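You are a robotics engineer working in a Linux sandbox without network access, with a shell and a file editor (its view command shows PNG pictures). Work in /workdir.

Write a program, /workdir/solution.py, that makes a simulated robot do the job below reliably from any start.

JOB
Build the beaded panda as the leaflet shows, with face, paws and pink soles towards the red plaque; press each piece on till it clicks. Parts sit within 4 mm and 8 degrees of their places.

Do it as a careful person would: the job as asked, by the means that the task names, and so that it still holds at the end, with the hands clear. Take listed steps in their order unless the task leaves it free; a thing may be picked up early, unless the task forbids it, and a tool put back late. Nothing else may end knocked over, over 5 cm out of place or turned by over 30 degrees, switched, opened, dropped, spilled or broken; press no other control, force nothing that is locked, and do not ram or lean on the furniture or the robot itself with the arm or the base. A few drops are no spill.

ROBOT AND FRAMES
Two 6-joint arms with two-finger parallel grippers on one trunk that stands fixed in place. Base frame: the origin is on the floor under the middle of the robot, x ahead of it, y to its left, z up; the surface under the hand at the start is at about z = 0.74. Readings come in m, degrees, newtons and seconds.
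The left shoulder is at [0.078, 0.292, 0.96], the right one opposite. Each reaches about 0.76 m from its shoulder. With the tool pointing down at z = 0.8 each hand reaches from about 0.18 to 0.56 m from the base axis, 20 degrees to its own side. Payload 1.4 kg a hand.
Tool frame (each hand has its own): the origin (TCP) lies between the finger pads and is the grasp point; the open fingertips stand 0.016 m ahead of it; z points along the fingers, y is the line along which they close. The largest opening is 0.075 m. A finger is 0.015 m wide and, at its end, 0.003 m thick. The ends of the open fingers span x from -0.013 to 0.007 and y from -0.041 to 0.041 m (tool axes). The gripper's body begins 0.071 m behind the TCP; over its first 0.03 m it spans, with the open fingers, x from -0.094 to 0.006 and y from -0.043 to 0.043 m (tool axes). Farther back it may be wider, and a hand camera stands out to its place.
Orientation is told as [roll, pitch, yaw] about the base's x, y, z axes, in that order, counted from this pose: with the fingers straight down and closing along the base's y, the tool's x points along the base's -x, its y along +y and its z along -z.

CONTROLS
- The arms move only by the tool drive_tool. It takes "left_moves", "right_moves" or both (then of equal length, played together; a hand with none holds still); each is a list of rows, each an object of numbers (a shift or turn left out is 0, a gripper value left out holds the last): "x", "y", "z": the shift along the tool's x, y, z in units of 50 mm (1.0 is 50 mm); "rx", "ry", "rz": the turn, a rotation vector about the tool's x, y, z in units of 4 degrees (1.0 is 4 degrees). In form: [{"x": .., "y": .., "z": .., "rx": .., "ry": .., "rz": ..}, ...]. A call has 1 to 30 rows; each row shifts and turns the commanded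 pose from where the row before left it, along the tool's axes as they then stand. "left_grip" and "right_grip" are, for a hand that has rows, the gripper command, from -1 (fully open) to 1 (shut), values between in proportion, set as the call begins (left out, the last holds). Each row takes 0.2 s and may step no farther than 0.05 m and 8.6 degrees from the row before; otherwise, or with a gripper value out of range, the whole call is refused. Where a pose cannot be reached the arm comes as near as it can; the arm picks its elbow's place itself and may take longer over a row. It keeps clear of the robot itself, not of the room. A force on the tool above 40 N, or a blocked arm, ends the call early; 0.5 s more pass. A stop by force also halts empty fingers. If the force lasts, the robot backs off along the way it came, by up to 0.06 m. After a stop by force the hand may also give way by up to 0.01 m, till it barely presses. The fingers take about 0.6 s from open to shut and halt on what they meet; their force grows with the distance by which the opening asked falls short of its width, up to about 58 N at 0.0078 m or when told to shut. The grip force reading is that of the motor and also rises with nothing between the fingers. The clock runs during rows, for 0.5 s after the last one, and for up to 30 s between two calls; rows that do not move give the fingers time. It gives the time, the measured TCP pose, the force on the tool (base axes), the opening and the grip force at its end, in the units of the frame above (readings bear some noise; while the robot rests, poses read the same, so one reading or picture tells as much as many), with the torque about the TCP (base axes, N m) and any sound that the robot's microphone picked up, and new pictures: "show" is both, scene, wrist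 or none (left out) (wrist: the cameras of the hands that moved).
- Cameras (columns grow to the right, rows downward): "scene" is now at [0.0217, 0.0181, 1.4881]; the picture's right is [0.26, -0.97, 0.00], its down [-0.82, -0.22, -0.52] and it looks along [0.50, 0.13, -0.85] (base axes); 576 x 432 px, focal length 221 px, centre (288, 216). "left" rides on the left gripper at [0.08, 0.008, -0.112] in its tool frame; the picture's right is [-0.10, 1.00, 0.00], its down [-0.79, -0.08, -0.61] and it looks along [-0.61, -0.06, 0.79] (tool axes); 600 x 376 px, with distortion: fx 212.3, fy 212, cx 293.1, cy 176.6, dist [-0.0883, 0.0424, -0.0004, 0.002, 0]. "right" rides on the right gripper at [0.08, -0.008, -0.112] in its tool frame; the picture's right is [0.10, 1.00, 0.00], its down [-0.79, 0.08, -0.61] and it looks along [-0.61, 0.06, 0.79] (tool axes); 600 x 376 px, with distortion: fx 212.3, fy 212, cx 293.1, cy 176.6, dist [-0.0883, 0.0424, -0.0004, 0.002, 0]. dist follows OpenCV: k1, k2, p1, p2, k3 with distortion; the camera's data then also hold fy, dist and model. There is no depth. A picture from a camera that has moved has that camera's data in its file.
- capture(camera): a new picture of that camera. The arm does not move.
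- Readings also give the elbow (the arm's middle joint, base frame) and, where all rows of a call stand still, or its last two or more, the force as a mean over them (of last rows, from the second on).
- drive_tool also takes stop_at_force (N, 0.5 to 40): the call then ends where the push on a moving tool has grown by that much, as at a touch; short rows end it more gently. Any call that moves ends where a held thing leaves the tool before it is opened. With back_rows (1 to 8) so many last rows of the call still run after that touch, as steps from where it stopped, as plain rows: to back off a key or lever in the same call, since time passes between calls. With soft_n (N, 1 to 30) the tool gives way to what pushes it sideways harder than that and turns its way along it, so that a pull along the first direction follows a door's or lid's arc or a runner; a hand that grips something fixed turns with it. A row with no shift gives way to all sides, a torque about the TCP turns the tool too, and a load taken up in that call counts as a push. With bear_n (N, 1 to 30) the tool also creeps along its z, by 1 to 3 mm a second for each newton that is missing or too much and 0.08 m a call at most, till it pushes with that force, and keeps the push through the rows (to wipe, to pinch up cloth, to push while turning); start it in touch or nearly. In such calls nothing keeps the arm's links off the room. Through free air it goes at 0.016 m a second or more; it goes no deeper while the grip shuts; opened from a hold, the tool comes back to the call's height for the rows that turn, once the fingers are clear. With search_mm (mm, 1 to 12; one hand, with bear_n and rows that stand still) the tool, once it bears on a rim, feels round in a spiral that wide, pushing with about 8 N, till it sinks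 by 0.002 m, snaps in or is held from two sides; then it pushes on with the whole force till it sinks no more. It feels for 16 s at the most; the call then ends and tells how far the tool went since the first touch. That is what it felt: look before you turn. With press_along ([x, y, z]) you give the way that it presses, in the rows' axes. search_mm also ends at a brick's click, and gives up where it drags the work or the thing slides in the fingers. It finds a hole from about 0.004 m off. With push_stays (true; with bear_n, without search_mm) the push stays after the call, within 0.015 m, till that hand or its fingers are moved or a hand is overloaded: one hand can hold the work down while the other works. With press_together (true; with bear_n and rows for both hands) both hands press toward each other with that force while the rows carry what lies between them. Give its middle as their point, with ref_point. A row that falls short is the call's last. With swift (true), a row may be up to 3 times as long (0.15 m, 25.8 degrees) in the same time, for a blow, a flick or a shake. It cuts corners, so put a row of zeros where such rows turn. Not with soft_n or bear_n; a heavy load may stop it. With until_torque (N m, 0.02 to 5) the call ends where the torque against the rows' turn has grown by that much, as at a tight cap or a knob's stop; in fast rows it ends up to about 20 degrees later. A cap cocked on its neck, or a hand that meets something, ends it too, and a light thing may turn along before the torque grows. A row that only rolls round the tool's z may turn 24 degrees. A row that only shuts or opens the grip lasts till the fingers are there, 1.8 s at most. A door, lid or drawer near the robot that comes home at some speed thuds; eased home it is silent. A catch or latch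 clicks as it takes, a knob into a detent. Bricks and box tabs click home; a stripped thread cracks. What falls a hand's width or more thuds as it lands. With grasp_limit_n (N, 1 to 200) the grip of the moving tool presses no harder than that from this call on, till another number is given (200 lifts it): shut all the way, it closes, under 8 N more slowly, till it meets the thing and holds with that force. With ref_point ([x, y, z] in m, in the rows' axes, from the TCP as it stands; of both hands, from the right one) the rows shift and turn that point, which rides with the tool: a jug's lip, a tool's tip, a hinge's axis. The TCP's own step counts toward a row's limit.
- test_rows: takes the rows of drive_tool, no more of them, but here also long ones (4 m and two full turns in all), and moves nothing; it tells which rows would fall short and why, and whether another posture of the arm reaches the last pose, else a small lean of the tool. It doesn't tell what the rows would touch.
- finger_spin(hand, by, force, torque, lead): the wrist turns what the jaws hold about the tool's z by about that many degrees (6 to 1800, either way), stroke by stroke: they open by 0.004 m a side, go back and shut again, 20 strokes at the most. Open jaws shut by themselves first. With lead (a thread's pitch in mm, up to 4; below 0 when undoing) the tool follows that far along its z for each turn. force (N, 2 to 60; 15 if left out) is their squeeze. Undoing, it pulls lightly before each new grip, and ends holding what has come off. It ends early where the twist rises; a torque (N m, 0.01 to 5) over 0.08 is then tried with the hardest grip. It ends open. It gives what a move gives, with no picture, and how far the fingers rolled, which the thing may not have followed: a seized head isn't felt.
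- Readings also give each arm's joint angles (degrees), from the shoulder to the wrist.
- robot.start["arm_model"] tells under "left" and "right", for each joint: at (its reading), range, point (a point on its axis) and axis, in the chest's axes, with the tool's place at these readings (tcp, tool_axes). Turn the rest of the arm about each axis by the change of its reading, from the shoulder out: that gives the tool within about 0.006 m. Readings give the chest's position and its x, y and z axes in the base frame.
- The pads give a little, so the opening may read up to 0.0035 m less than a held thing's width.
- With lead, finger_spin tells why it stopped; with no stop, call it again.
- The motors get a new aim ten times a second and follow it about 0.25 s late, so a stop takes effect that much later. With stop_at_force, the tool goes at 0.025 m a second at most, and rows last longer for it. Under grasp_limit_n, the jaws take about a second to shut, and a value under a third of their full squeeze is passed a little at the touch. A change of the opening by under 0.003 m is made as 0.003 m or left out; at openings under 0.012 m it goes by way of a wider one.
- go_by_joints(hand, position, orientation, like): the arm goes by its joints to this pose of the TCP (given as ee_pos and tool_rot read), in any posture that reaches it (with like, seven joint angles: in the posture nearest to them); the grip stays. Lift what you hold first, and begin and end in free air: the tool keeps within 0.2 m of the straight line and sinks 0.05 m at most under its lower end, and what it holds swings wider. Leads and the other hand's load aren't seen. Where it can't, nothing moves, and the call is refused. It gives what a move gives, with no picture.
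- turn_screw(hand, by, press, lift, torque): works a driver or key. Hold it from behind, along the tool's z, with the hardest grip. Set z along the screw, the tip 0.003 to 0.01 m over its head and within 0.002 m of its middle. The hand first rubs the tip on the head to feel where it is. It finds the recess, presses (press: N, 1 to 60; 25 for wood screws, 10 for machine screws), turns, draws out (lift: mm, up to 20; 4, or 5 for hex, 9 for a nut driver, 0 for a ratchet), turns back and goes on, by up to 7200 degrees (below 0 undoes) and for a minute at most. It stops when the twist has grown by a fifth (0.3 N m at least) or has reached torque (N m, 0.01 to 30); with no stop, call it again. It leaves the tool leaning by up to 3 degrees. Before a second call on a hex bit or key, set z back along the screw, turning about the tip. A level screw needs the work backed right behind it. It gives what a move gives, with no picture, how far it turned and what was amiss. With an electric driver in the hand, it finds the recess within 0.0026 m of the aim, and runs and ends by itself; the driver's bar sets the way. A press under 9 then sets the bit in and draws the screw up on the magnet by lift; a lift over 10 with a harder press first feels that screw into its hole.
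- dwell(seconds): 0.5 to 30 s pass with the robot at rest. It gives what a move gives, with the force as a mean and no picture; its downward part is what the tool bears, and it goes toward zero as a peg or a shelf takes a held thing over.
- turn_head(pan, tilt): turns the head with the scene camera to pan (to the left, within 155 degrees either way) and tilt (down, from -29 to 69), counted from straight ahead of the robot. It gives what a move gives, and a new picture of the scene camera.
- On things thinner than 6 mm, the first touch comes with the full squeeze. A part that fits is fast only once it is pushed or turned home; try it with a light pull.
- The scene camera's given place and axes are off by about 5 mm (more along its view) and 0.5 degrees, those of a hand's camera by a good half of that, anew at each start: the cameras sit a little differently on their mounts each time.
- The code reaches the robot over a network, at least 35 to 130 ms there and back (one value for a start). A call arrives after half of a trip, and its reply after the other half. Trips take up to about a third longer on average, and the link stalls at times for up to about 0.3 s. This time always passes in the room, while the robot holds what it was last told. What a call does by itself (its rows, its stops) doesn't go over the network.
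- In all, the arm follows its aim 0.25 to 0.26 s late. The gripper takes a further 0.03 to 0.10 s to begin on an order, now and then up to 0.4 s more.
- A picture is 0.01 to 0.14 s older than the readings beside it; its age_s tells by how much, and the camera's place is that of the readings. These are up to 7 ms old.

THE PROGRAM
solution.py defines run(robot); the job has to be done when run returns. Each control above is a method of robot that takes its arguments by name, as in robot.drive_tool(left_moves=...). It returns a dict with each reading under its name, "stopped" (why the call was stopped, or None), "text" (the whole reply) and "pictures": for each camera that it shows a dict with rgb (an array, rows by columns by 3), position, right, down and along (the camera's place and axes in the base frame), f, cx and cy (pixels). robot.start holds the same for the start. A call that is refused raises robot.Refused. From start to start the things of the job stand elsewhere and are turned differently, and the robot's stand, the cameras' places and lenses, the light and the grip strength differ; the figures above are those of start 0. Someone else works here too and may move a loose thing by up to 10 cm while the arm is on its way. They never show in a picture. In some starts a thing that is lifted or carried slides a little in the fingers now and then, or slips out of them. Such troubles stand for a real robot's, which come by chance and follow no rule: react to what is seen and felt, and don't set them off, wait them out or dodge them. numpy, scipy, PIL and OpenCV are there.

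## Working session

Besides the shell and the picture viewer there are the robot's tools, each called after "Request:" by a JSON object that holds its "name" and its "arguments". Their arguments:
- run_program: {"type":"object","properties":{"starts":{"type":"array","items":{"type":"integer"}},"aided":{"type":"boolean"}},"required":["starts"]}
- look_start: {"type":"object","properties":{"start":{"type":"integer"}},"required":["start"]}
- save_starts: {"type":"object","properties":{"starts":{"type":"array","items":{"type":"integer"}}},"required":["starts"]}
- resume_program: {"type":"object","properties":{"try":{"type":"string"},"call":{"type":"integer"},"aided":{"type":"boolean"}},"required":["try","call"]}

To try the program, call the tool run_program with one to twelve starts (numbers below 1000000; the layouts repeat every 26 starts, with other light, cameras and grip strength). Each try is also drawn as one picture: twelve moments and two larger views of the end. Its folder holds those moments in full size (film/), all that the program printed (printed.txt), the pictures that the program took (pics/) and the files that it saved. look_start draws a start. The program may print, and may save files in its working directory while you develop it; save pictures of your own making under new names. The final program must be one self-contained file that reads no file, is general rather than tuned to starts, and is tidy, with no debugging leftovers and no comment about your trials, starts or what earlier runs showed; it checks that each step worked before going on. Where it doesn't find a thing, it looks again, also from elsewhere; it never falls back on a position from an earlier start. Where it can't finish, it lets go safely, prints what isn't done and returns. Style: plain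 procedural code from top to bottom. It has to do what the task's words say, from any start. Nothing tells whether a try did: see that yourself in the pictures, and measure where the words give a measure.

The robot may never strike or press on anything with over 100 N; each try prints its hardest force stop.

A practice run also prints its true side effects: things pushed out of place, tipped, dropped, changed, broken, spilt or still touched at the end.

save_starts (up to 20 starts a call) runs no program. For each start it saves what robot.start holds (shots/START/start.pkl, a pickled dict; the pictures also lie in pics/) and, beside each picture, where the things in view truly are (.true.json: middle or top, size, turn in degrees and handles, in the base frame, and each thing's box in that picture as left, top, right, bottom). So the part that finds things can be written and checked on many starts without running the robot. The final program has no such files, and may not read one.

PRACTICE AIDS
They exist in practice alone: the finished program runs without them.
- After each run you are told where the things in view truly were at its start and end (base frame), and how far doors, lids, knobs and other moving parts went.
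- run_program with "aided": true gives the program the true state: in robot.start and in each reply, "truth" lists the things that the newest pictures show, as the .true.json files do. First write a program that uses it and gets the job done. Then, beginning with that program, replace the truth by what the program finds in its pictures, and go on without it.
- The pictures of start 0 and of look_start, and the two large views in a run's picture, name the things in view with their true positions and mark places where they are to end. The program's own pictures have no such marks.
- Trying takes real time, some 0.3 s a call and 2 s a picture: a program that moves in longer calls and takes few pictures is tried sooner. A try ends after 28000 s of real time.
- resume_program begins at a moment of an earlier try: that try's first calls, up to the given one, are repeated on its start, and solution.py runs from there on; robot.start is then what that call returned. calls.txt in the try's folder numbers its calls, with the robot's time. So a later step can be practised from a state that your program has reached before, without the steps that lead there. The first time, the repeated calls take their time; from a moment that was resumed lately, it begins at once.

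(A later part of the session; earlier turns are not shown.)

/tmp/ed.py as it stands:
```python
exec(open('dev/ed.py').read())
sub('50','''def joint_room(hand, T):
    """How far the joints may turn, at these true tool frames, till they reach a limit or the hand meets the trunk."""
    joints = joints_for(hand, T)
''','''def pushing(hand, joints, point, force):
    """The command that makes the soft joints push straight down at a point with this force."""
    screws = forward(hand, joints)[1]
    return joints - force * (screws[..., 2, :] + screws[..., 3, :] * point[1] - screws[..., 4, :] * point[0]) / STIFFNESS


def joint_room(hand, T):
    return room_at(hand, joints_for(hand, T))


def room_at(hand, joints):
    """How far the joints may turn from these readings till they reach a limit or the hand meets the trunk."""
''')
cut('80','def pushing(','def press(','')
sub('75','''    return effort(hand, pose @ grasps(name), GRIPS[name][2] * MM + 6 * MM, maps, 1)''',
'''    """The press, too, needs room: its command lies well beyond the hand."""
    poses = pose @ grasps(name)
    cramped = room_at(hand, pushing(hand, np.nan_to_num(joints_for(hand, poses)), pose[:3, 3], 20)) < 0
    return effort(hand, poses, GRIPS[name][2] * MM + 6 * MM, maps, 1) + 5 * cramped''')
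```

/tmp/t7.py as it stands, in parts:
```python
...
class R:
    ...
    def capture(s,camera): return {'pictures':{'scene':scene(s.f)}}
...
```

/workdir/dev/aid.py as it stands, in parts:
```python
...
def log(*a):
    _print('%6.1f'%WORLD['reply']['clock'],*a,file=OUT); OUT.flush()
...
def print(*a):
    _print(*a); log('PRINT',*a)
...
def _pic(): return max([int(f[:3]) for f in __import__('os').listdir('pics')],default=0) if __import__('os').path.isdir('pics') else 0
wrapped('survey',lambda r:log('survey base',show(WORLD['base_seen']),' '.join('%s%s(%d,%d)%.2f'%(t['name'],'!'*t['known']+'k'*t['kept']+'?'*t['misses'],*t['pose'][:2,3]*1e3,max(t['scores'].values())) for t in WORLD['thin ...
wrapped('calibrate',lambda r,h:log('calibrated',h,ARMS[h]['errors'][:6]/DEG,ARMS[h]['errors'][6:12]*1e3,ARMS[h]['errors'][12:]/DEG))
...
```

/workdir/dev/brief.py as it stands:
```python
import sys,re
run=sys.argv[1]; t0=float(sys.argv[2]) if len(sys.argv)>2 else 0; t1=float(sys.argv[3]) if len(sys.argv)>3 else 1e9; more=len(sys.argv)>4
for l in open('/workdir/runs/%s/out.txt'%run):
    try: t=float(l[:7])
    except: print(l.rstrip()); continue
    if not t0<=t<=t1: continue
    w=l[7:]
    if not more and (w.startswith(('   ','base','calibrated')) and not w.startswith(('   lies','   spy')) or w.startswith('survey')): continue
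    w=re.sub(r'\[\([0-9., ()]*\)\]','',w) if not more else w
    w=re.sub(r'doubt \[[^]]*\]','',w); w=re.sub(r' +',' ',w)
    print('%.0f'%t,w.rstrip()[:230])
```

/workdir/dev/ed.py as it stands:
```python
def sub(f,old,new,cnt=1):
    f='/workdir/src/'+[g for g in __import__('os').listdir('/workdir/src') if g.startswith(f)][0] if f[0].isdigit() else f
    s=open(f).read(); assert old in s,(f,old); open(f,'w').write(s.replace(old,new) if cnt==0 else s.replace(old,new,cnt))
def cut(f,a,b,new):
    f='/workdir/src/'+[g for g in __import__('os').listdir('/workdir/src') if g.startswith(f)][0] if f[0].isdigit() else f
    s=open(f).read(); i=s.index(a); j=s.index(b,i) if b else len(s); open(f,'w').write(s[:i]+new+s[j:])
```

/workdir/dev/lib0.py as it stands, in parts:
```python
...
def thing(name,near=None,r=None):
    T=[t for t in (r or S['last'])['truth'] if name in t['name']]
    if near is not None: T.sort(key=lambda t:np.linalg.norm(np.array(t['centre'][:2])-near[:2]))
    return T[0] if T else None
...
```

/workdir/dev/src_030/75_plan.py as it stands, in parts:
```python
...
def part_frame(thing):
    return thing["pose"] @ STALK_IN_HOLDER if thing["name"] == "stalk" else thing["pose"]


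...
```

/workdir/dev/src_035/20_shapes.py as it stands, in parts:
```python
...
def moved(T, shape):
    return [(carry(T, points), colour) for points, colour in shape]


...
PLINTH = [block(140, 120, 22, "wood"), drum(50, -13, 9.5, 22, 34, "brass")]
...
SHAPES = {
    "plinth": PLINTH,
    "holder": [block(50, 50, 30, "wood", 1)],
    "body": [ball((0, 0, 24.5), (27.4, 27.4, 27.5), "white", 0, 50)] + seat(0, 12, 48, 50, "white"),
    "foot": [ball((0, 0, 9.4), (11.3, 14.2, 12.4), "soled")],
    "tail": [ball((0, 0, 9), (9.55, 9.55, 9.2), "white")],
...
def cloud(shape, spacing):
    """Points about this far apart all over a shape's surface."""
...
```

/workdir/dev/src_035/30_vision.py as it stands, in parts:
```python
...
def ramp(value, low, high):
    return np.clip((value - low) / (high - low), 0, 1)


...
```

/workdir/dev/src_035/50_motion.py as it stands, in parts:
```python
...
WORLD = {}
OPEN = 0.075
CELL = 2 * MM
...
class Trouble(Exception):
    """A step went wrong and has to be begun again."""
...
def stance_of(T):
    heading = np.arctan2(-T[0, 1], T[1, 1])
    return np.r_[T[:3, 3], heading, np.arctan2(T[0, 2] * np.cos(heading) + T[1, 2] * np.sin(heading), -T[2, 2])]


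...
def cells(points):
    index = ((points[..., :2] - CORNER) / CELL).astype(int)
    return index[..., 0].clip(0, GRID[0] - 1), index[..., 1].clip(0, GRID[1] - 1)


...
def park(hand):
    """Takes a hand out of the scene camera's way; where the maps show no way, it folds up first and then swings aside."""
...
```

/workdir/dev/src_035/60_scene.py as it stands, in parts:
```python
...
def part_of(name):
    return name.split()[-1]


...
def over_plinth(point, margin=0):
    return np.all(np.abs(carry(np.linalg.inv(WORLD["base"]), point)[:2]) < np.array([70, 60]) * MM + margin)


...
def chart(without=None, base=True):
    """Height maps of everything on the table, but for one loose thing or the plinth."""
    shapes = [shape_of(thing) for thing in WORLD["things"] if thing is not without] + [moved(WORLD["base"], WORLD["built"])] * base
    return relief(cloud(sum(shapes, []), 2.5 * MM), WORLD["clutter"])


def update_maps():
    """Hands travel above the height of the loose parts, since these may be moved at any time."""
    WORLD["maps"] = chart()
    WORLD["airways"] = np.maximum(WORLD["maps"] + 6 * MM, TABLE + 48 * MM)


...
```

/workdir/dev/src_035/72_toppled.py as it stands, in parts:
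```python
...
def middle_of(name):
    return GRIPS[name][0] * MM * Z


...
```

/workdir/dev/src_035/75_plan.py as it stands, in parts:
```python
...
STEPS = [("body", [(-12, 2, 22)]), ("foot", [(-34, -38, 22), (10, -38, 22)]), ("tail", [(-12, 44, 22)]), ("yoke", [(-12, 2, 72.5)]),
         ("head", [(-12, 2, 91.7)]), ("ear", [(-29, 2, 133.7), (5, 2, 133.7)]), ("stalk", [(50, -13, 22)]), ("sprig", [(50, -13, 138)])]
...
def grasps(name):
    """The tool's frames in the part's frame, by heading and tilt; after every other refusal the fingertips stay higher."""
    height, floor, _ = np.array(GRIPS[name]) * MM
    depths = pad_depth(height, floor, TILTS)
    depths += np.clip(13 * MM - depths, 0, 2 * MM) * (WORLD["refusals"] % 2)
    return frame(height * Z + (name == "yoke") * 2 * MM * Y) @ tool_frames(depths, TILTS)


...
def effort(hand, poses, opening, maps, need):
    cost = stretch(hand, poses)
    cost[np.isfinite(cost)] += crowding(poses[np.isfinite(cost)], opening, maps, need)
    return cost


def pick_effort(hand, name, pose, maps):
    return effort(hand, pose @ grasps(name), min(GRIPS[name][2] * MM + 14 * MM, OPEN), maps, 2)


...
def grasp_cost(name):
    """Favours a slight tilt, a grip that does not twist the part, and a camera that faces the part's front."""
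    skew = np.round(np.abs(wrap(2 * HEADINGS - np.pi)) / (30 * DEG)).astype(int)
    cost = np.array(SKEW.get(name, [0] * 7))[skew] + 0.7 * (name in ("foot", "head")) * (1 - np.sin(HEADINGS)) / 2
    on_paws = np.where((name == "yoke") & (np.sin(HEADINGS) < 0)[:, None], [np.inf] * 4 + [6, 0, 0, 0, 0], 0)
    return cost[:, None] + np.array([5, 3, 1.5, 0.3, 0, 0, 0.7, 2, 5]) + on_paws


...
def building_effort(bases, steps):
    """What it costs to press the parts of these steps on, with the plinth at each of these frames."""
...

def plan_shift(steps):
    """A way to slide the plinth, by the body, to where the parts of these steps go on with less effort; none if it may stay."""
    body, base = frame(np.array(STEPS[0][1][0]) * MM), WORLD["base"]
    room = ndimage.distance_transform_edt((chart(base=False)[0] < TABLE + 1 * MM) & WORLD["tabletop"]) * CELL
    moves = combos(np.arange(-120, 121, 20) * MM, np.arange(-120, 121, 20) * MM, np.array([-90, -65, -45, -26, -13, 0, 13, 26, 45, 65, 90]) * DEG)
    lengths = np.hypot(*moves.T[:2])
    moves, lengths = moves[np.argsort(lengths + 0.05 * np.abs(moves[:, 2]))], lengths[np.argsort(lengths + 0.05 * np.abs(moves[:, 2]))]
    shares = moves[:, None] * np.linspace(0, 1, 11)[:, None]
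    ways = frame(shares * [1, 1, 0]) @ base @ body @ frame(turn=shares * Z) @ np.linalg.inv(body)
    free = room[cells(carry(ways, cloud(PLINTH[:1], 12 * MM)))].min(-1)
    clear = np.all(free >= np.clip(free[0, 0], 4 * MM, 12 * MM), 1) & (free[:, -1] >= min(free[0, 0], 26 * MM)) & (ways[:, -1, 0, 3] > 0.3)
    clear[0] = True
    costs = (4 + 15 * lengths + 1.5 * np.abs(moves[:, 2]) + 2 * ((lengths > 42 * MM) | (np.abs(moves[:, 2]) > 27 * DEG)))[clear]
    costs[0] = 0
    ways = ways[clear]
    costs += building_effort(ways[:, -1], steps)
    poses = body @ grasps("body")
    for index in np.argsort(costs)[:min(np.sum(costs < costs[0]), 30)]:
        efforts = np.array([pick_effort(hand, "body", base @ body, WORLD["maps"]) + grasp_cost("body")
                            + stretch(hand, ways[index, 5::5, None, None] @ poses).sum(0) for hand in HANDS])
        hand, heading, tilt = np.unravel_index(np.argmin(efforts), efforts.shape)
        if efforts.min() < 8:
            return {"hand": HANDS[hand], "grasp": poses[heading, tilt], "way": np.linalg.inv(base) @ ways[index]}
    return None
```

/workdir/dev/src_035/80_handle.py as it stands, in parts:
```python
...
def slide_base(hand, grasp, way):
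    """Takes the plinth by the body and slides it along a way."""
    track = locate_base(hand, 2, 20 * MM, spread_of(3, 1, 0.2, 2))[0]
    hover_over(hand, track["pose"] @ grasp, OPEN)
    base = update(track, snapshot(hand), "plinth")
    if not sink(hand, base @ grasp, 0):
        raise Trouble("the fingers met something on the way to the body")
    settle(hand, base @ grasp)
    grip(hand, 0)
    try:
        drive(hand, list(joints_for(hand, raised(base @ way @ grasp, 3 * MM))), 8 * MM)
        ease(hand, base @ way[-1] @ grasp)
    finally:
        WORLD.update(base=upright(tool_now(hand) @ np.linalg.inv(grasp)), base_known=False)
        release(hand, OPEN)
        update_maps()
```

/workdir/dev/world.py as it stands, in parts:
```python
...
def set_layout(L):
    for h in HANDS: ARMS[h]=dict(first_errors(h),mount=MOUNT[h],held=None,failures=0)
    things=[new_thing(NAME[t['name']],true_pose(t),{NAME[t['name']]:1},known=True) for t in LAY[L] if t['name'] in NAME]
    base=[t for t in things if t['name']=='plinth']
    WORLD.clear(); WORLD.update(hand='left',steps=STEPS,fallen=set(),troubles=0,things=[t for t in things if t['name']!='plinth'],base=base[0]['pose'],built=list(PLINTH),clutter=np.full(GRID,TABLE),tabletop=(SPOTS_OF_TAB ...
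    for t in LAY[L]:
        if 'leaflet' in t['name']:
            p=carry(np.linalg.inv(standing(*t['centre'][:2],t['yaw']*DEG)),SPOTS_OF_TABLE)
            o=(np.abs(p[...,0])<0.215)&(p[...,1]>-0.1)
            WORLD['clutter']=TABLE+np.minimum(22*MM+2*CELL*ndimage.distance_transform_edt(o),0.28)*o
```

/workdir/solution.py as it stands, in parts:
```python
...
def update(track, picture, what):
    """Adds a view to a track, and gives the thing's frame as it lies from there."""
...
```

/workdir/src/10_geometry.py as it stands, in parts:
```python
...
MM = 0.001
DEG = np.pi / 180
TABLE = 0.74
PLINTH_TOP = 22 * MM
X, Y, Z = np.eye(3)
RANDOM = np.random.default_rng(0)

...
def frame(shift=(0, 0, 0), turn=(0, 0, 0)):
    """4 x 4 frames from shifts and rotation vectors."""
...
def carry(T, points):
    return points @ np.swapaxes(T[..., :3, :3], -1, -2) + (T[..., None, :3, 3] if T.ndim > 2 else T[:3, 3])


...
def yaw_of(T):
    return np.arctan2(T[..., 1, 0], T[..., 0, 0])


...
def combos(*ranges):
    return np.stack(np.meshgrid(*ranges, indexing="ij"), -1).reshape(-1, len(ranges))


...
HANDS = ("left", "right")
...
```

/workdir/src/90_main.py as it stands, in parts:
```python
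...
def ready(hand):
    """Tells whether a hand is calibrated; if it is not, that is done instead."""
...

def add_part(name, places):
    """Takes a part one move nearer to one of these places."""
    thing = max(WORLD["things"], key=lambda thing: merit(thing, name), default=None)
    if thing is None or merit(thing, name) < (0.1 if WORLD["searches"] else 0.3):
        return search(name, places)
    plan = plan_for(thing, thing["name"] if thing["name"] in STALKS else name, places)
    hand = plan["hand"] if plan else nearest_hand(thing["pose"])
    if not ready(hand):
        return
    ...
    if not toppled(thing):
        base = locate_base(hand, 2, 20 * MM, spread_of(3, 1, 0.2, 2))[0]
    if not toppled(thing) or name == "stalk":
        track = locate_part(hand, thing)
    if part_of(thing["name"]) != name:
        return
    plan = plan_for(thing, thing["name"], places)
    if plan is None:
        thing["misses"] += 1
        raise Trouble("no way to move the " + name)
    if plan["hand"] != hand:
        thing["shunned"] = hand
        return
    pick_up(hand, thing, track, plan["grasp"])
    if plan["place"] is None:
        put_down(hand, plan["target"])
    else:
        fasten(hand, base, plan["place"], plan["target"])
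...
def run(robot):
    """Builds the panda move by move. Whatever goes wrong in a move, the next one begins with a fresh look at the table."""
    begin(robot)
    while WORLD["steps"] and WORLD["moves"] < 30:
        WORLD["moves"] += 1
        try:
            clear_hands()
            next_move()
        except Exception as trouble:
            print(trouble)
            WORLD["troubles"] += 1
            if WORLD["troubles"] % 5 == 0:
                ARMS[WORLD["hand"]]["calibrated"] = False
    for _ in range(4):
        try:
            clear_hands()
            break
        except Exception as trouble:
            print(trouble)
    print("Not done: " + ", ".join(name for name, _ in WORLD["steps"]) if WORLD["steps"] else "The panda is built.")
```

View /tmp/m.png

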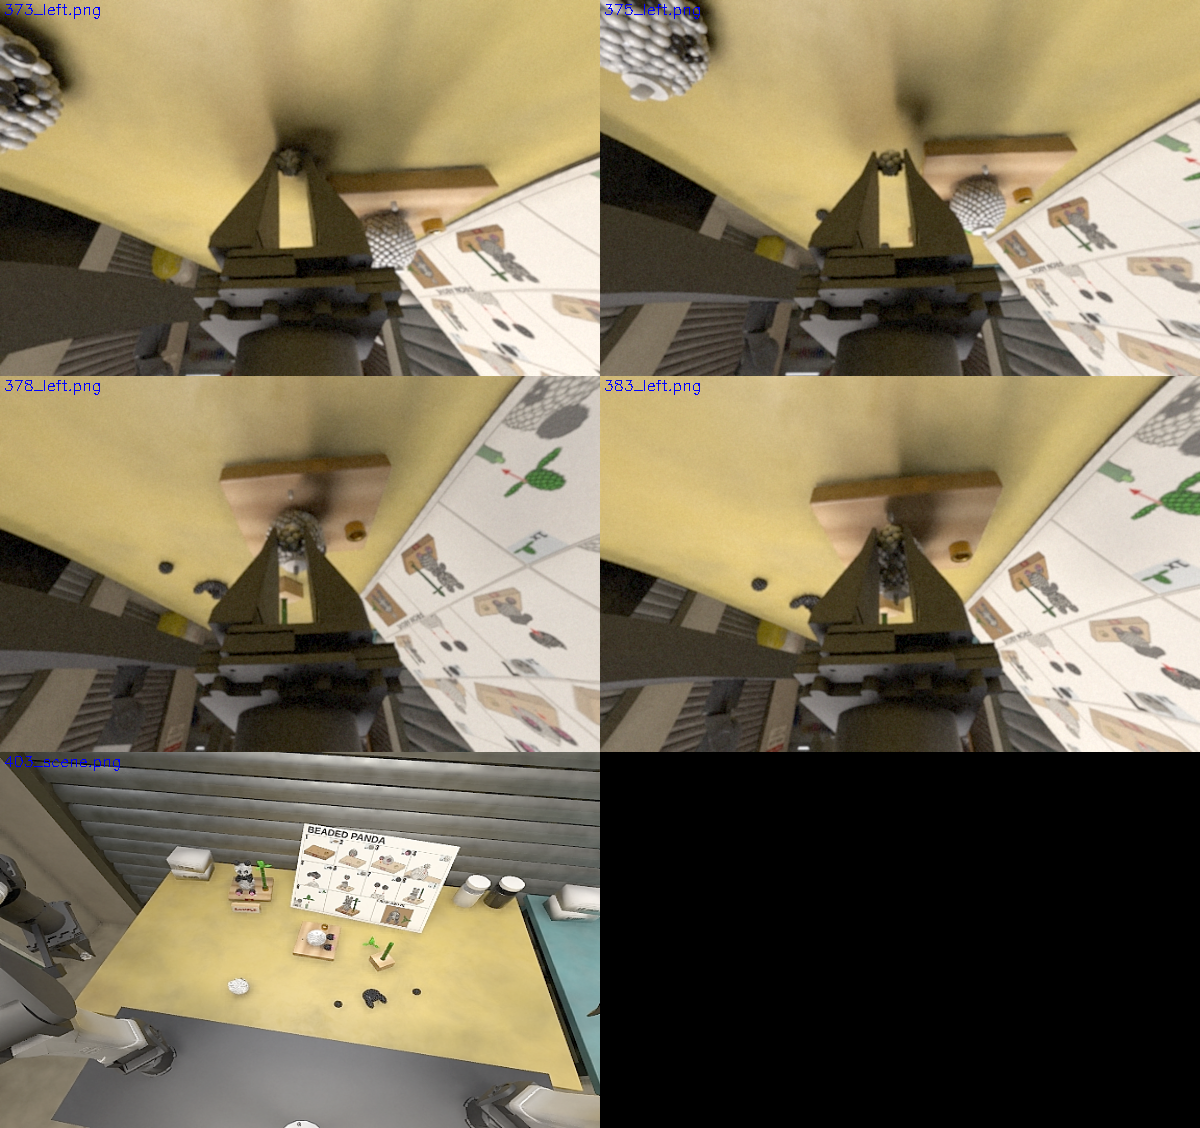

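```bash
cd /workdir; cat > /tmp/p3.py <<'EOF'
exec(open('dev/ed.py').read())
cut('75','def plan_shift(steps):',None,'''def plan_shift(steps, hemmed=None):
    """A way to slide the plinth, by the panda, to where the parts of these steps go on with less effort; none if it may stay.
    It may not stay if there is a thing that it hems in."""
    handles = [(name, places[0]) for name, places in STEPS if name in ("body", "yoke", "head") and name not in dict(WORLD["steps"])]
    if not handles:
        return None
    name, handle, base, maps = handles[-1][0], frame(np.array(handles[-1][1]) * MM), WORLD["base"], chart(hemmed, base=False)
    room = ndimage.distance_transform_edt((maps[0] < TABLE + 1 * MM) & WORLD["tabletop"]) * CELL
    moves = combos(np.arange(-120, 121, 20) * MM, np.arange(-120, 121, 20) * MM, np.array([-90, -65, -45, -26, -13, 0, 13, 26, 45, 65, 90]) * DEG)
    lengths = np.hypot(*moves.T[:2])
    moves, lengths = moves[np.argsort(lengths + 0.05 * np.abs(moves[:, 2]))], lengths[np.argsort(lengths + 0.05 * np.abs(moves[:, 2]))]
    shares = moves[:, None] * np.linspace(0, 1, 11)[:, None]
    ways = frame(shares * [1, 1, 0]) @ base @ handle @ frame(turn=shares * Z) @ np.linalg.inv(handle)
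    free = room[cells(carry(ways, cloud(PLINTH[:1], 12 * MM)))].min(-1)
    clear = np.all(free[:, 2 * bool(hemmed):] >= np.clip(free[0, 0], 4 * MM, 12 * MM), 1) & (free[:, -1] >= min(free[0, 0], 26 * MM))
    clear &= ways[:, -1, 0, 3] > 0.3
    costs = 4 + 15 * lengths + 1.5 * np.abs(moves[:, 2]) + 2 * ((lengths > 42 * MM) | (np.abs(moves[:, 2]) > 27 * DEG))
    clear[0], costs[0] = True, np.inf if hemmed else 0
    if hemmed:
        middle = np.linalg.inv(ways) @ part_frame(hemmed) @ np.r_[middle_of(part_of(hemmed["name"])), 1]
        gaps = np.linalg.norm((np.abs(middle[..., :2]) - HALF_PLINTH).clip(0), axis=-1)
        clear &= gaps.min(1) > min(gaps[0, 0], 40 * MM) - 1 * MM
        costs += 30 * ramp(gaps[:, -1], 80 * MM, 0) + RANDOM.uniform(0, 4, len(costs))
    ways = ways[clear]
    costs = costs[clear] + building_effort(ways[:, -1], steps)
    poses = handle @ grasps(name)
    for index in np.argsort(costs)[:min(np.sum(costs < costs[0]), 60)]:
        efforts = np.array([pick_effort(hand, name, base @ handle, WORLD["maps"]) + grasp_cost(name)
                            + effort(hand, ways[index, 5::5, None, None] @ poses, OPEN, maps, 2).sum(0) for hand in HANDS])
        hand, heading, tilt = np.unravel_index(np.argmin(efforts), efforts.shape)
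        if efforts.min() < (16 if hemmed else 8):
            return {"hand": HANDS[hand], "grasp": poses[heading, tilt], "way": np.linalg.inv(base) @ ways[index]}
    return None
''')
sub('60','< np.array([70, 60]) * MM + margin)','< HALF_PLINTH + margin)')
sub('10','PLINTH_TOP = 22 * MM\n','PLINTH_TOP = 22 * MM\nHALF_PLINTH = np.array([70, 60]) * MM\n')
sub('80','"""Takes the plinth by the body and slides it along a way."""','"""Takes the plinth by the panda and slides it along a way."""')
sub('80','on the way to the body")','on the way to the panda")')
sub('90','''def add_part(name, places):''','''def make_room(thing):
    """Slides the plinth away from a thing that the fingers can't get at. Tells whether there was a way to."""
    shift = plan_shift(WORLD["steps"][:3], thing)
    if shift:
        park(WORLD["hand"])
        ready(shift["hand"])
        slide_base(shift["hand"], shift["grasp"], shift["way"])
    return bool(shift)


def add_part(name, places):''')
sub('90','''        thing["misses"] += 1
        raise Trouble("no way to move the " + name)''','''        thing["misses"] += 0.5 if make_room(thing) else 1
        raise Trouble("no way to move the " + name)''')
sub('90','WORLD["moves"] < 30','WORLD["moves"] < 40')
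EOF
python /tmp/p3.py; cat dev/load.py | head; sed -i 's/troubles=0,things=/troubles=0,refusals=0,things=/' dev/world.py
cat > /tmp/t9.py <<'EOF'
exec(open('/workdir/dev/world.py').read())
import time
new_shift=plan_shift
s=open('/workdir/dev/src_035/75_plan.py').read(); exec(s[s.index('def plan_shift'):]); old_shift=plan_shift
def sh(p): return None if p is None else (p['hand'],np.round(stance_of(p['grasp'])[3:]/DEG).tolist(),np.round(p['way'][-1][:2,3]*1e3).tolist(),round(yaw_of(p['way'][-1])/DEG))
for L in range(26):
    set_layout(L); WORLD['steps']=STEPS[1:]; WORLD['built']=PLINTH+moved(frame(np.array(STEPS[0][1][0])*MM),SHAPES['body']); WORLD['things']=[t for t in WORLD['things'] if t['name']!='body']; update_maps()
    t0=time.time(); a=new_shift(WORLD['steps'][:3]); t1=time.time(); b=old_shift(WORLD['steps'][:3])
    print(L,'%.1f'%(t1-t0),sh(a),'' if sh(a)==sh(b) else 'OLD %s'%(sh(b),))
EOF
OMP_NUM_THREADS=1 python /tmp/t9.py
```

```text
import glob,pickle,json,sys,time
for _f in sorted(glob.glob('/workdir/src/[0-9]*.py')): exec(compile(open(_f).read(),_f,'exec'))
exec(open('/workdir/dev/draw.py').read())
np.set_printoptions(precision=2,suppress=True,linewidth=170)
def tool_of(r,h): return frame(r[h+'_ee_pos'],(Rotation.from_euler('xyz',r[h+'_tool_rot'],degrees=True)*Rotation.from_rotvec(np.pi*Y)).as_rotvec())
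MOUNT={'left':frame([0.0799,0.00793,-0.11173],[-0.49677,-0.54735,1.6016]),'right':frame([0.08013,-0.00796,-0.11097],[-0.53382,-0.48362,1.4156])}
0 0.9 None 
1 0.5 ('left', [60.0, 20.0], [-9.0, -10.0], -65) 
2 0.6 None 
3 0.7 None 
4 0.7 None 
5 0.8 None 
6 0.4 None 
7 0.4 ('left', [-105.0, 10.0], [-14.0, -10.0], -90) 
8 0.4 None 
9 0.6 ('left', [-0.0, 10.0], [-1.0, -35.0], 26) 
10 0.4 ('left', [180.0, 10.0], [1.0, 35.0], -26) 
11 0.8 None 
12 0.6 ('left', [-0.0, 10.0], [-100.0, -35.0], 26) 
13 0.4 None 
14 0.8 None 
15 0.6 None 
16 0.9 None 
17 0.7 None 
18 0.6 None 
19 0.8 None 
20 0.5 None 
21 0.5 None 
22 0.6 ('left', [165.0, 10.0], [-2.0, -5.0], -26) OLD ('left', [135.0, 10.0], [-5.0, 12.0], 65)
23 0.8 None 
24 0.4 None 
25 0.4 ('left', [-0.0, 20.0], [-6.0, -34.0], 26) 
```

```bash
cd /workdir; cat > dev/e8.py <<'EOF'

# resume with the body and feet on, and the tail fallen
_begin=begin
def begin(robot):
    for h in HANDS:
        r=robot.capture(camera=h); robot.start['pictures'][h]=r['pictures'][h]
    _begin(robot)
    for n,ps in STEPS[:2]:
        for p in ps: WORLD['built']=WORLD['built']+moved(frame(np.array(p)*MM),SHAPES[n])
    WORLD.update(steps=STEPS[2:],fallen={'tail'},lost=np.array([0.56,0.05,TABLE]))
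_next=next_move
def next_move():
    if WORLD['steps'][0][0]!='tail': WORLD['moves']=99; return log('DONE')
    _next()
def verdict(robot): log('RESULT',WORLD['steps'][0])
EOF
sed -i "s/'?'\*t\['misses'\]/'?'*int(2*t['misses'])/" dev/aid.py; cat src/*.py dev/aid.py dev/e8.py > solution.py; sed -n 478,486p runs/036_start2001/calls.txt
```

```text
478 693.3 s drive_tool
479 694.1 s drive_tool
480 694.8 s drive_tool
481 695.7 s test_rows
482 702.2 s drive_tool
483 704.0 s drive_tool
484 704.0 s capture
485 707.3 s test_rows
486 713.4 s drive_tool
```

Request:
{"name": "resume_program", "arguments": {"try": "036_start2001", "call": 484, "aided": true}}

```text
start 2001: the program ran to its end; ended at 1298 s after 420 calls; force stops 0; side effects: none; picture: runs/037_start2001/film.png
truly, at the start (base frame, m): panda plinth middle [0.539, 0.075, 0.757], turned -82.0 degrees; panda body middle [0.412, 0.268, 0.769], turned 30.0 degrees; panda shoulder yoke middle [0.474, -0.084, 0.753], turned 0.0 degrees; panda head middle [0.547, 0.245, 0.765], turned 152.0 degrees; panda ear middle [0.436, 0.153, 0.749], turned 120.0 degrees; panda foot middle [0.393, 0.064, 0.751], turned -124.0 degrees; panda ear middle [0.402, -0.03, 0.749], turned 156.0 degrees; panda foot middle [0.577, 0.342, 0.751], turned 170.0 degrees; bamboo stalk middle [0.627, -0.176, 0.808], turned -54.0 degrees; bamboo sprig middle [0.322, -0.056, 0.753], turned -153.0 degrees; stalk holder middle [0.627, -0.176, 0.755], turned -54.0 degrees
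truly, at the end (base frame, m): panda plinth middle [0.52, 0.086, 0.757], turned -40.0 degrees; panda body middle [0.512, 0.096, 0.791], turned -10.0 degrees; panda shoulder yoke middle [0.474, -0.084, 0.753], turned 0.0 degrees; panda head middle [0.547, 0.245, 0.765], turned 152.0 degrees; panda ear middle [0.436, 0.153, 0.749], turned 120.0 degrees; panda foot middle [0.47, 0.08, 0.773], turned -42.0 degrees; panda ear middle [0.402, -0.03, 0.749], turned 156.0 degrees; panda foot middle [0.504, 0.052, 0.773], turned -42.0 degrees; panda tail middle [0.538, 0.127, 0.771], turned 82.0 degrees; bamboo stalk middle [0.627, -0.176, 0.808], turned -54.0 degrees; bamboo sprig middle [0.322, -0.056, 0.753], turned -153.0 degrees
no way to move the tail
stopped in row 8 (left hand): the arm was blocked (hand on something outside); the commanded pose is now the measured one
Not done: yoke, head, ear, stalk, sprig
```

```bash
cd /workdir; python dev/brief.py 037_start2001 | cut -c1-210; grep -n "blocked" -B22 runs/037_start2001/out.txt | cut -c1-200 | head -40
```

```text
757 SEARCH tail 0 [([0.594, 0.034, 0.749], 0)]
770  spy tail True tail(592,37,740)0.60 tail(575,39,762)0.48
784 plan tail NONE
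824  lies tail -4.3 95
824 FALLEN left tail [584.7 43.8 751.3] yaw -121.7 tilt 95 TRUE tail off [ 2.3 -4.2 -1.5] tilt 0 yaw -117.0
824 plan tail NONE
824 shift left [75. 10.] [-2.1 -5.1 0. ] yaw -26.0
871 PRINT no way to move the tail
905 plan tail left 29.5 None grasp [-38.4 30. ] [347.4 76.7 748. ] yaw 137.3 tilt 95 -> 80
944  lies tail -4.1 0
944 FALLEN left tail [590.6 38.4 742.6] yaw 0.2 tilt 0 TRUE tail off [ 3.5 -4.4 -2.6] tilt 0 yaw -117.0
971 located left tail [592.4 38.7 740.7] yaw 0.2 TRUE-est [ 1.6 -4.7 -0.7] yaw -0.2 tilt 0
971 plan tail left 6.3 (-12, 44, 22) grasp [-44.8 30. ] [-12. 44. 22.] yaw -15.0 tilt 0 -> 0
1105 PRINT stopped in row 8 (left hand): the arm was blocked (hand on something outside); the commanded pose is now the measured one
1140 put down [401. 247. 740.] yaw 120.0 0
1147 plan tail left 4.4 (-12, 44, 22) grasp [-90. 10.] [-12. 44. 22.] yaw -60.0 tilt 0 -> 0
1190  lies tail -1.1 0
1190 FALLEN left tail [400.4 246.8 742.5] yaw 0.1 tilt 0 TRUE tail off [ 1.6 -7.8 -2.5] tilt 0 yaw 5.0
1218 located left tail [400.1 246.3 740.8] yaw 0.1 TRUE-est [ 1.9 -7.3 -0.8] yaw -0.1 tilt 0
1218 plan tail left 4.9 (-12, 44, 22) grasp [-29.9 10. ] [-12. 44. 22.] yaw 120.0 tilt 0 -> 0
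1283 PRESSED ON [-12. 44. 22.] yaw 120.0
1296 DONE
1296 PRINT Not done: yoke, head, ear, stalk, sprig
1296 RESULT ('yoke', [(-12, 2, 72.5)])
50-1029.8       press moved [-1.8 -2.1 -2.6] [ 0.4 -0.4 -0.1] part z 2.9 F [-1.2, 0.9, 9.9] False
51-1031.4       press moved [-2.3 -2.  -3.6] [ 0.4 -1.1 -0.1] part z 2.0 F [-2.5, 1.3, 12.5] False
52-1033.5       press moved [-2.6 -2.1 -5.1] [ 0.8 -1.6 -0.3] part z 0.5 F [-3.3, 2.3, 11.8] False
53-1036.1       press moved [-2.7 -1.7 -7.1] [ 0.6 -2.1 -0.1] part z -1.4 F [-1.6, 1.9, 11.0] False
54-1039.0       press moved [-2.5 -1.8 -7.3] [ 0.4 -2.4 -0.2] part z -1.6 F [2.1, 1.7, 11.9] False
55-1042.3    update plinth [518.2  91.2 740.7] yaw -42.5 vs track [-1.4 -0.5  0.1] match 0.62 n 97 strain 2 TRUE-est [ 1.8 -4.2 -0.7] yaw 2.5 tilt 0
56-1047.7    sink to -2.0 False off [ 1.3 -0.1  8. ] F [3.4, 0.2, 2.5]
57-1050.8    update plinth [517.9  91.4 740.9] yaw -42.5 vs track [-1.6 -0.4  0.2] match 0.54 n 103 strain 3 TRUE-est [ 2.1 -4.4 -0.9] yaw 2.5 tilt 0
58-1056.3    sink to -2.0 False off [ 0.5 -0.7  5.3] F [2.7, -0.4, 2.9]
59-1059.3    update plinth [518.2  91.8 740.6] yaw -42.4 vs track [-1.3  0.1 -0.1] match 0.59 n 91 strain 1 TRUE-est [ 1.8 -4.8 -0.6] yaw 2.4 tilt 0
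60-1064.9    sink to -2.0 False off [ 0.7 -0.   8.5] F [3.9, 0.1, 3.0]
61-1068.1    update plinth [517.6  91.4 740.6] yaw -42.4 vs track [-1.9 -0.3 -0. ] match 0.54 n 105 strain 3 TRUE-est [ 2.4 -4.4 -0.6] yaw 2.4 tilt 0
62-1073.8    sink to -2.0 False off [1.1 0.3 7.6] F [-0.9, 0.6, 1.2]
63-1076.0    update plinth [518.1  91.7 740.7] yaw -42.3 vs track [-1.3  0.   0. ] match 0.56 n 89 strain 1 TRUE-est [ 1.9 -4.7 -0.7] yaw 2.3 tilt 0
64-1082.4    sink to -2.0 False off [ 1.7 -0.1 10.2] F [3.2, 0.5, 0.5]
65-1085.6    update plinth [517.8  91.5 740.6] yaw -42.4 vs track [-1.6 -0.1 -0. ] match 0.50 n 103 strain 1 TRUE-est [ 2.2 -4.5 -0.6] yaw 2.4 tilt 0
66-1093.0    sink to -2.0 False off [ 2.9 -1.1  3. ] F [3.2, 0.7, 1.7]
67-1094.6       press moved [-0.6  1.9 -3.1] [ 0.2  0.6 -0.5] part z -0.1 F [0.6, 0.2, 5.1] False
68-1096.1       press moved [-1.2  2.5 -4.7] [ 0.6  0.8 -0.4] part z -1.8 F [0.4, 0.8, 9.8] False
69-1097.7       press moved [-1.3  2.5 -4.9] [ 0.4  0.4 -0.5] part z -2.0 F [1.1, 0.1, 13.5] False
70-1099.8       press moved [-1.4  2.6 -4.8] [ 0.2  0.4 -0.4] part z -1.9 F [1.9, 0.6, 13.3] False
71-1102.5       press moved [-1.6  2.1 -5. ] [ 0.6  0.4 -0.7] part z -2.1 F [-2.2, 2.0, 12.1] False
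72:1104.6    send left 12 ['stopped in row 8 (left hand): the arm was blocked (hand on something outside); the commanded pose is now the measured one'] F [-0.9, 1.0, -0.7] w 0.0183
73:1105.3 PRINT stopped in row 8 (left hand): the arm was blocked (hand on something outside); the commanded pose is now the measured one
```

```bash
cd /workdir; awk '$1>=944 && $1<=1030' runs/037_start2001/out.txt | cut -c1-230; for r in 033 034; do python dev/presses.py $r | grep -a "tail\|FAIL" | cut -c1-150; done; cat dev/presses.py
```

```text
 944.4    lies tail -4.1 0
 944.4 FALLEN left tail [590.6  38.4 742.6] yaw 0.2 tilt 0 [(0.9, 2), (0.96, 1), (0.68, 1), (0.73, 1), (0.73, 1), (0.57, 1), (0.68, 0)] TRUE tail off [ 3.5 -4.4 -2.6] tilt 0 yaw -117.0
 953.8 base left [520.1  92.  740.5] yaw -42.4 2 [(0.93, 3), (0.95, 1)] TRUE-est [ 1.9 -6.  -0.5] yaw 0.4 tilt 0
 971.0 located left tail [592.4  38.7 740.7] yaw 0.2 doubt [1.  0.8 1.1 0.4 0.4 0.8] [(0.89, 1), (1.0, 0), (0.87, 0)] TRUE-est [ 1.6 -4.7 -0.7] yaw -0.2 tilt 0
 971.0 plan tail left 6.3 (-12, 44, 22) grasp [-44.8  30. ] [-12.  44.  22.] yaw -15.0 tilt 0 -> 0
 976.5    update tail [591.7  38.2 740.6] yaw 0.2 vs track [-0.6 -0.4 -0.1] match 0.68 n 25 strain 0 TRUE-est [ 2.3 -4.2 -0.6] yaw -0.2 tilt 0
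 980.6    sink to 16.0 True off [ 0.5 -0.8 18.2] F [-0.6, -0.3, 0.8]
 981.3    update tail [592.1  38.3 741. ] yaw 0.2 vs track [-0.2 -0.4  0.2] match 0.44 n 27 strain 0 TRUE-est [ 1.9 -4.3 -1. ] yaw -0.2 tilt 0
 983.4    sink to 0.0 True off [ 0.6 -0.4  2.1] F [-0.4, 0.8, 0.6]
 990.1    load tail w 18.3 shift(tool) [-0.4  0.1 -0. ] turn(tool) [-0. -0.  0.] match 0.83 n 12 TRUE-est [ 2.4 -4.1 -1.7] yaw -0.1 tilt 1
 990.1    beads differ
 990.1    load tail w 18.3 shift(tool) [-0.1 -0.  -0.1] turn(tool) [ 0.  0. -0.] match 0.17 n 12 TRUE-est [ 2.4 -4.1 -9.9] yaw -0.1 tilt 1
 990.1    load tail w 18.3 shift(tool) [-0.5 -0.  -0.4] turn(tool) [-0.  0. -0.] match 0.38 n 13 TRUE-est [ 2.3 -4.  -6.3] yaw -0.1 tilt 1
 990.1    load tail w 18.3 shift(tool) [-0.4  0.  -0.5] turn(tool) [-0.  -0.1  0. ] match 0.92 n 12 TRUE-est [ 2.3 -4.1 -2.3] yaw -0.1 tilt 1
 990.1    load tail w 18.3 shift(tool) [-2.3 -0.  -2.2] turn(tool) [-0.  0.  0.] match 0.92 n 12 TRUE-est [ 1.8 -3.5 -0.8] yaw -0.1 tilt 1
 990.1    load tail w 18.3 shift(tool) [0. 0. 0.] turn(tool) [-0.  0. -0.] match 0.00 n 16 TRUE-est [ 2.4 -4.2  6.3] yaw -0.1 tilt 1
 990.1    load tail w 18.3 shift(tool) [0.4 0.  0.4] turn(tool) [-0.  0.  0.] match 0.00 n 20 TRUE-est [ 2.6 -4.3 10.8] yaw -0.1 tilt 1
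 990.1    load tail w 18.3 shift(tool) [-0.1 -0.  -0.1] turn(tool) [ 0. -0. -0.] match 0.00 n 24 TRUE-est [ 2.4 -4.2 14.2] yaw -0.1 tilt 1
 997.2    update plinth [519.4  91.9 740.5] yaw -42.4 vs track [-0.6 -0.2  0.1] match 0.69 n 125 strain 1 TRUE-est [ 2.6 -5.9 -0.5] yaw 0.4 tilt 0
1002.0    sink to 18.0 True off [-1.4 -0.3 16.2] F [-4.8, 0.9, 0.2]
1003.6    update plinth [519.1  91.4 740.7] yaw -42.5 vs track [-0.8 -0.6  0.3] match 0.66 n 104 strain 1 TRUE-est [ 2.9 -5.4 -0.7] yaw 0.5 tilt 0
1004.4    sink to 12.0 True off [-0.   0.6 11.1] F [0.1, -0.2, 1.4]
1008.2    sink to -2.0 False off [ 0.3 -1.1  5.7] F [0.9, -0.3, 2.3]
1011.3    update plinth [518.8  91.3 740.9] yaw -42.5 vs track [-0.9 -0.6  0.4] match 0.67 n 100 strain 1 TRUE-est [ 3.2 -5.3 -0.9] yaw 0.5 tilt 0
1017.4    sink to -2.0 False off [-0.1  0.2  7.7] F [-1.0, 0.7, 0.0]
1020.4    update plinth [518.4  90.9 741.2] yaw -42.6 vs track [-1.3 -0.9  0.5] match 0.66 n 99 strain 3 TRUE-est [ 3.6 -4.9 -1.2] yaw 0.6 tilt 0
1026.7    sink to -2.0 False off [ 0.3 -1.7  5.4] F [0.0, -0.3, 1.2]
1028.3       press moved [-0.8 -1.3 -0.8] [ 0.1 -0.2  0.1] part z 4.7 F [1.1, 0.3, 4.6] False
1029.8       press moved [-1.8 -2.1 -2.6] [ 0.4 -0.4 -0.1] part z 2.9 F [-1.2, 0.9, 9.9] False
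start38  687.2  tail left[75.  0.] (1.1 -0.3 -3.1 y-1 t0) 1.9 -0.9/11* 
start40  549.9  tail right[90. 10.] (2.5 2.9 13.3 y-1 t1) 2.2 0.8/12 -0.8/12* 
start50  702.7  tail left[75. 10.] (-0.9 -1.2 -2.1 y1 t0) 1.7 -0.9 -1.7/11* 
start51  681.1  tail left[-15.  40.] (-2.2 -1.3 -3.2 y0 t1) 0.2 -1.5/11 -2.6/10* 
start52  615.6  tail left[90.  0.] (-1.0 0.0 -1.0 y-1 t0)  FAIL
start52  740.7  tail left[30. 10.] (0.8 1.2 -1.5 y-0 t0) 2.4 1.5/11 -0.1/16* 
start53  786.3  tail left[60. 10.] (-1.7 0.5 -1.7 y-0 t0) 1.0 -0.2/10 -1.3/14* 
start54  664.4  tail left[60. 10.] (-2.2 1.3 -3.0 y1 t1) 0.5 -1.3/13 -2.2/10* 
start55  529.1  foot left[-121.4   30. ] (-1.3 2.2 -2.3 y1 t0)  FAIL
start55  748.6  tail left[90. 10.] (1.6 0.2 -1.0 y1 t1) 1.1 -0.5/11 -2.4/12* 
start56 1066.1  tail left[-90.  30.] (-0.7 -2.5 -1.5 y0 t0) 3.1 1.8/12 0.6/11* 
start57  775.2  tail left[60. 10.] (1.1 2.0 -0.6 y0 t1) -0.2 -2.4/11 -2.7/12* 
start58  623.1  tail left[75. 10.] (1.5 1.7 -0.9 y0 t0) 0.7 -1.5/13 -2.8/11* 
start59  635.1  tail left[-90.  20.] (-0.7 -1.5 0.0 y0 t0) 1.1 0.3/11 -0.9/13* 
start60  483.8  tail left[15.  0.] (2.1 0.6 -1.6 y-1 t0) 0.9 -1.2/11 -3.5/12* 
start61  492.9  tail left[60. 10.] (-1.3 1.6 -2.5 y0 t0) 1.2 -0.2/11 -1.7/12* 
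start62  505.4  tail left[-30.  40.] (1.2 1.6 -1.3 y-0 t1) 0.9 0.3/10 -0.8* 
start63  651.5  tail right[-90.  20.] (-1.4 0.4 -0.6 y0 t1) 2.1 0.8/10 -0.1/11* 
start64  482.1  tail left[75. 10.] (0.0 -1.7 -0.6 y-0 t1) 0.9 -0.6/12 -2.1/12* 
start65 1006.4  tail right[-45.  40.] (-0.3 3.1 -1.3 y-0 t1) 0.5 -1.4 -1.7* 
start66  536.5  tail right[90.  0.] (0.6 3.9 -1.8 y-1 t0) 3.1 1.4/12 -0.2/12* 
start67  485.7  tail left[75. 10.] (0.2 0.9 -1.6 y0 t0) 1.3 -1.7/10* 
start68  586.3  tail left[-90.  20.] (-3.0 -2.3 -1.3 y-1 t1) 1.9 0.8/11 -1.0/14* 
start69  500.8  tail left[-90.  20.] (0.0 1.3 -1.9 y1 t0) 1.1 -0.1/11 -1.6/14* 
start70  472.9  tail left[-105.   30.] (0.1 -0.1 -0.4 y-0 t0)  FAIL
start70  697.7  tail left[-75.  20.] (0.9 0.4 -2.4 y1 t1) -2.3 -3.9/11* 
start71  580.8  tail left[75. 10.] (0.3 1.6 -0.5 y0 t0) 1.0 -0.2/12* 
import re,sys,glob
for f in sorted(glob.glob('/workdir/runs/%s_start*/out.txt'%sys.argv[1])):
    name=None;cur=[];g=''
    for l in open(f):
        m=re.search(r'plan (\w+) (\w+) \S+ .*grasp (\[.*?\])',l)
        if m: g=m.group(2)+m.group(3)
        m=re.search(r'load (\w+).*TRUE-est \[(.*?)\] yaw (\S+) tilt (\d+)',l)
        if m: name=m.group(1); le=[float(x) for x in m.group(2).split()]; ly=float(m.group(3)); tl=m.group(4)
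        m=re.search(r'update plinth.*TRUE-est \[(.*?)\] yaw (\S+)',l)
        if m and name: pe=[float(x) for x in m.group(1).split()]; rel='(%.1f %.1f %.1f y%.0f t%s)'%(*[a-b for a,b in zip(le,pe)],ly-float(m.group(2)),tl); cur=[]
        m=re.search(r'part z (\S+) F \[(.*?)\] (\w+)',l)
        if m: cur.append(m.group(1)+('' if float(m.group(2).split(',')[2])<9.5 else '/%.0f'%float(m.group(2).split(',')[2]))+('*' if m.group(3)=='True' else ''))
        if 'PRESSED' in l or 'not go on' in l: print(f.split('/')[3][4:],l[:7],name,g,rel,' '.join(cur),'' if 'PRESSED' in l else 'FAIL')
```

```bash
cd /workdir; ls; ls src dev runs | head -120; wc -l src/*.py
```

```text
dev
pics
runs
shots
solution.py
src
start0
dev:
aid.py
brief.py
cases.py
cases029.pkl
cases032.pkl
data.py
draw.py
e3.py
e4.py
e5.py
e6.py
e7.py
e8.py
ed.py
ends035.txt
hidden.py
judge.py
layouts.pkl
lib0.py
load.py
mk32.py
mont.py
pl0.py
presses.py
shots.py
slips.py
src_023
src_030
src_032
src_033
src_034
src_035
t_or2.py
t_orient.py
toppled.pkl
vis0.py
world.py
yaws.py

runs:
002_start1
004_start1
005_start1
006_start1
007_start20
008_start20
009_start3
010_start20
011_start20
012_start3
012_start7
013_start20
014_start19
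015_start19
016_start19
017_start19
018_start19
018_start22
019_start19
020_start0
020_start17
021_start0
021_start1
021_start11
021_start17
021_start19
021_start8
022_start0
022_start12
022_start13
022_start14
022_start15
022_start17
022_start19
022_start2
022_start3
022_start4
022_start5
022_start8
023_start26
023_start27
023_start28
023_start29
023_start30
023_start31
023_start32
023_start33
023_start34
023_start35
023_start36
023_start37
024_start27
025_start28
026_start26
027_start26
028_start26
029_start10
029_start11
029_start13
029_start14
029_start6
029_start7
029_start8
029_start9
030_start38
030_start39
030_start40
030_start41
030_start42
030_start43
030_start44
030_start45
030_start46
030_start47
030_start48
030_start49
031_start0
031_start1
031_start10
   118 src/10_geometry.py
   108 src/20_shapes.py
   296 src/30_vision.py
   118 src/40_estimate.py
   259 src/50_motion.py
   215 src/60_scene.py
   152 src/70_locate.py
   197 src/72_toppled.py
   224 src/75_plan.py
   238 src/80_handle.py
   172 src/90_main.py
  2097 total
```

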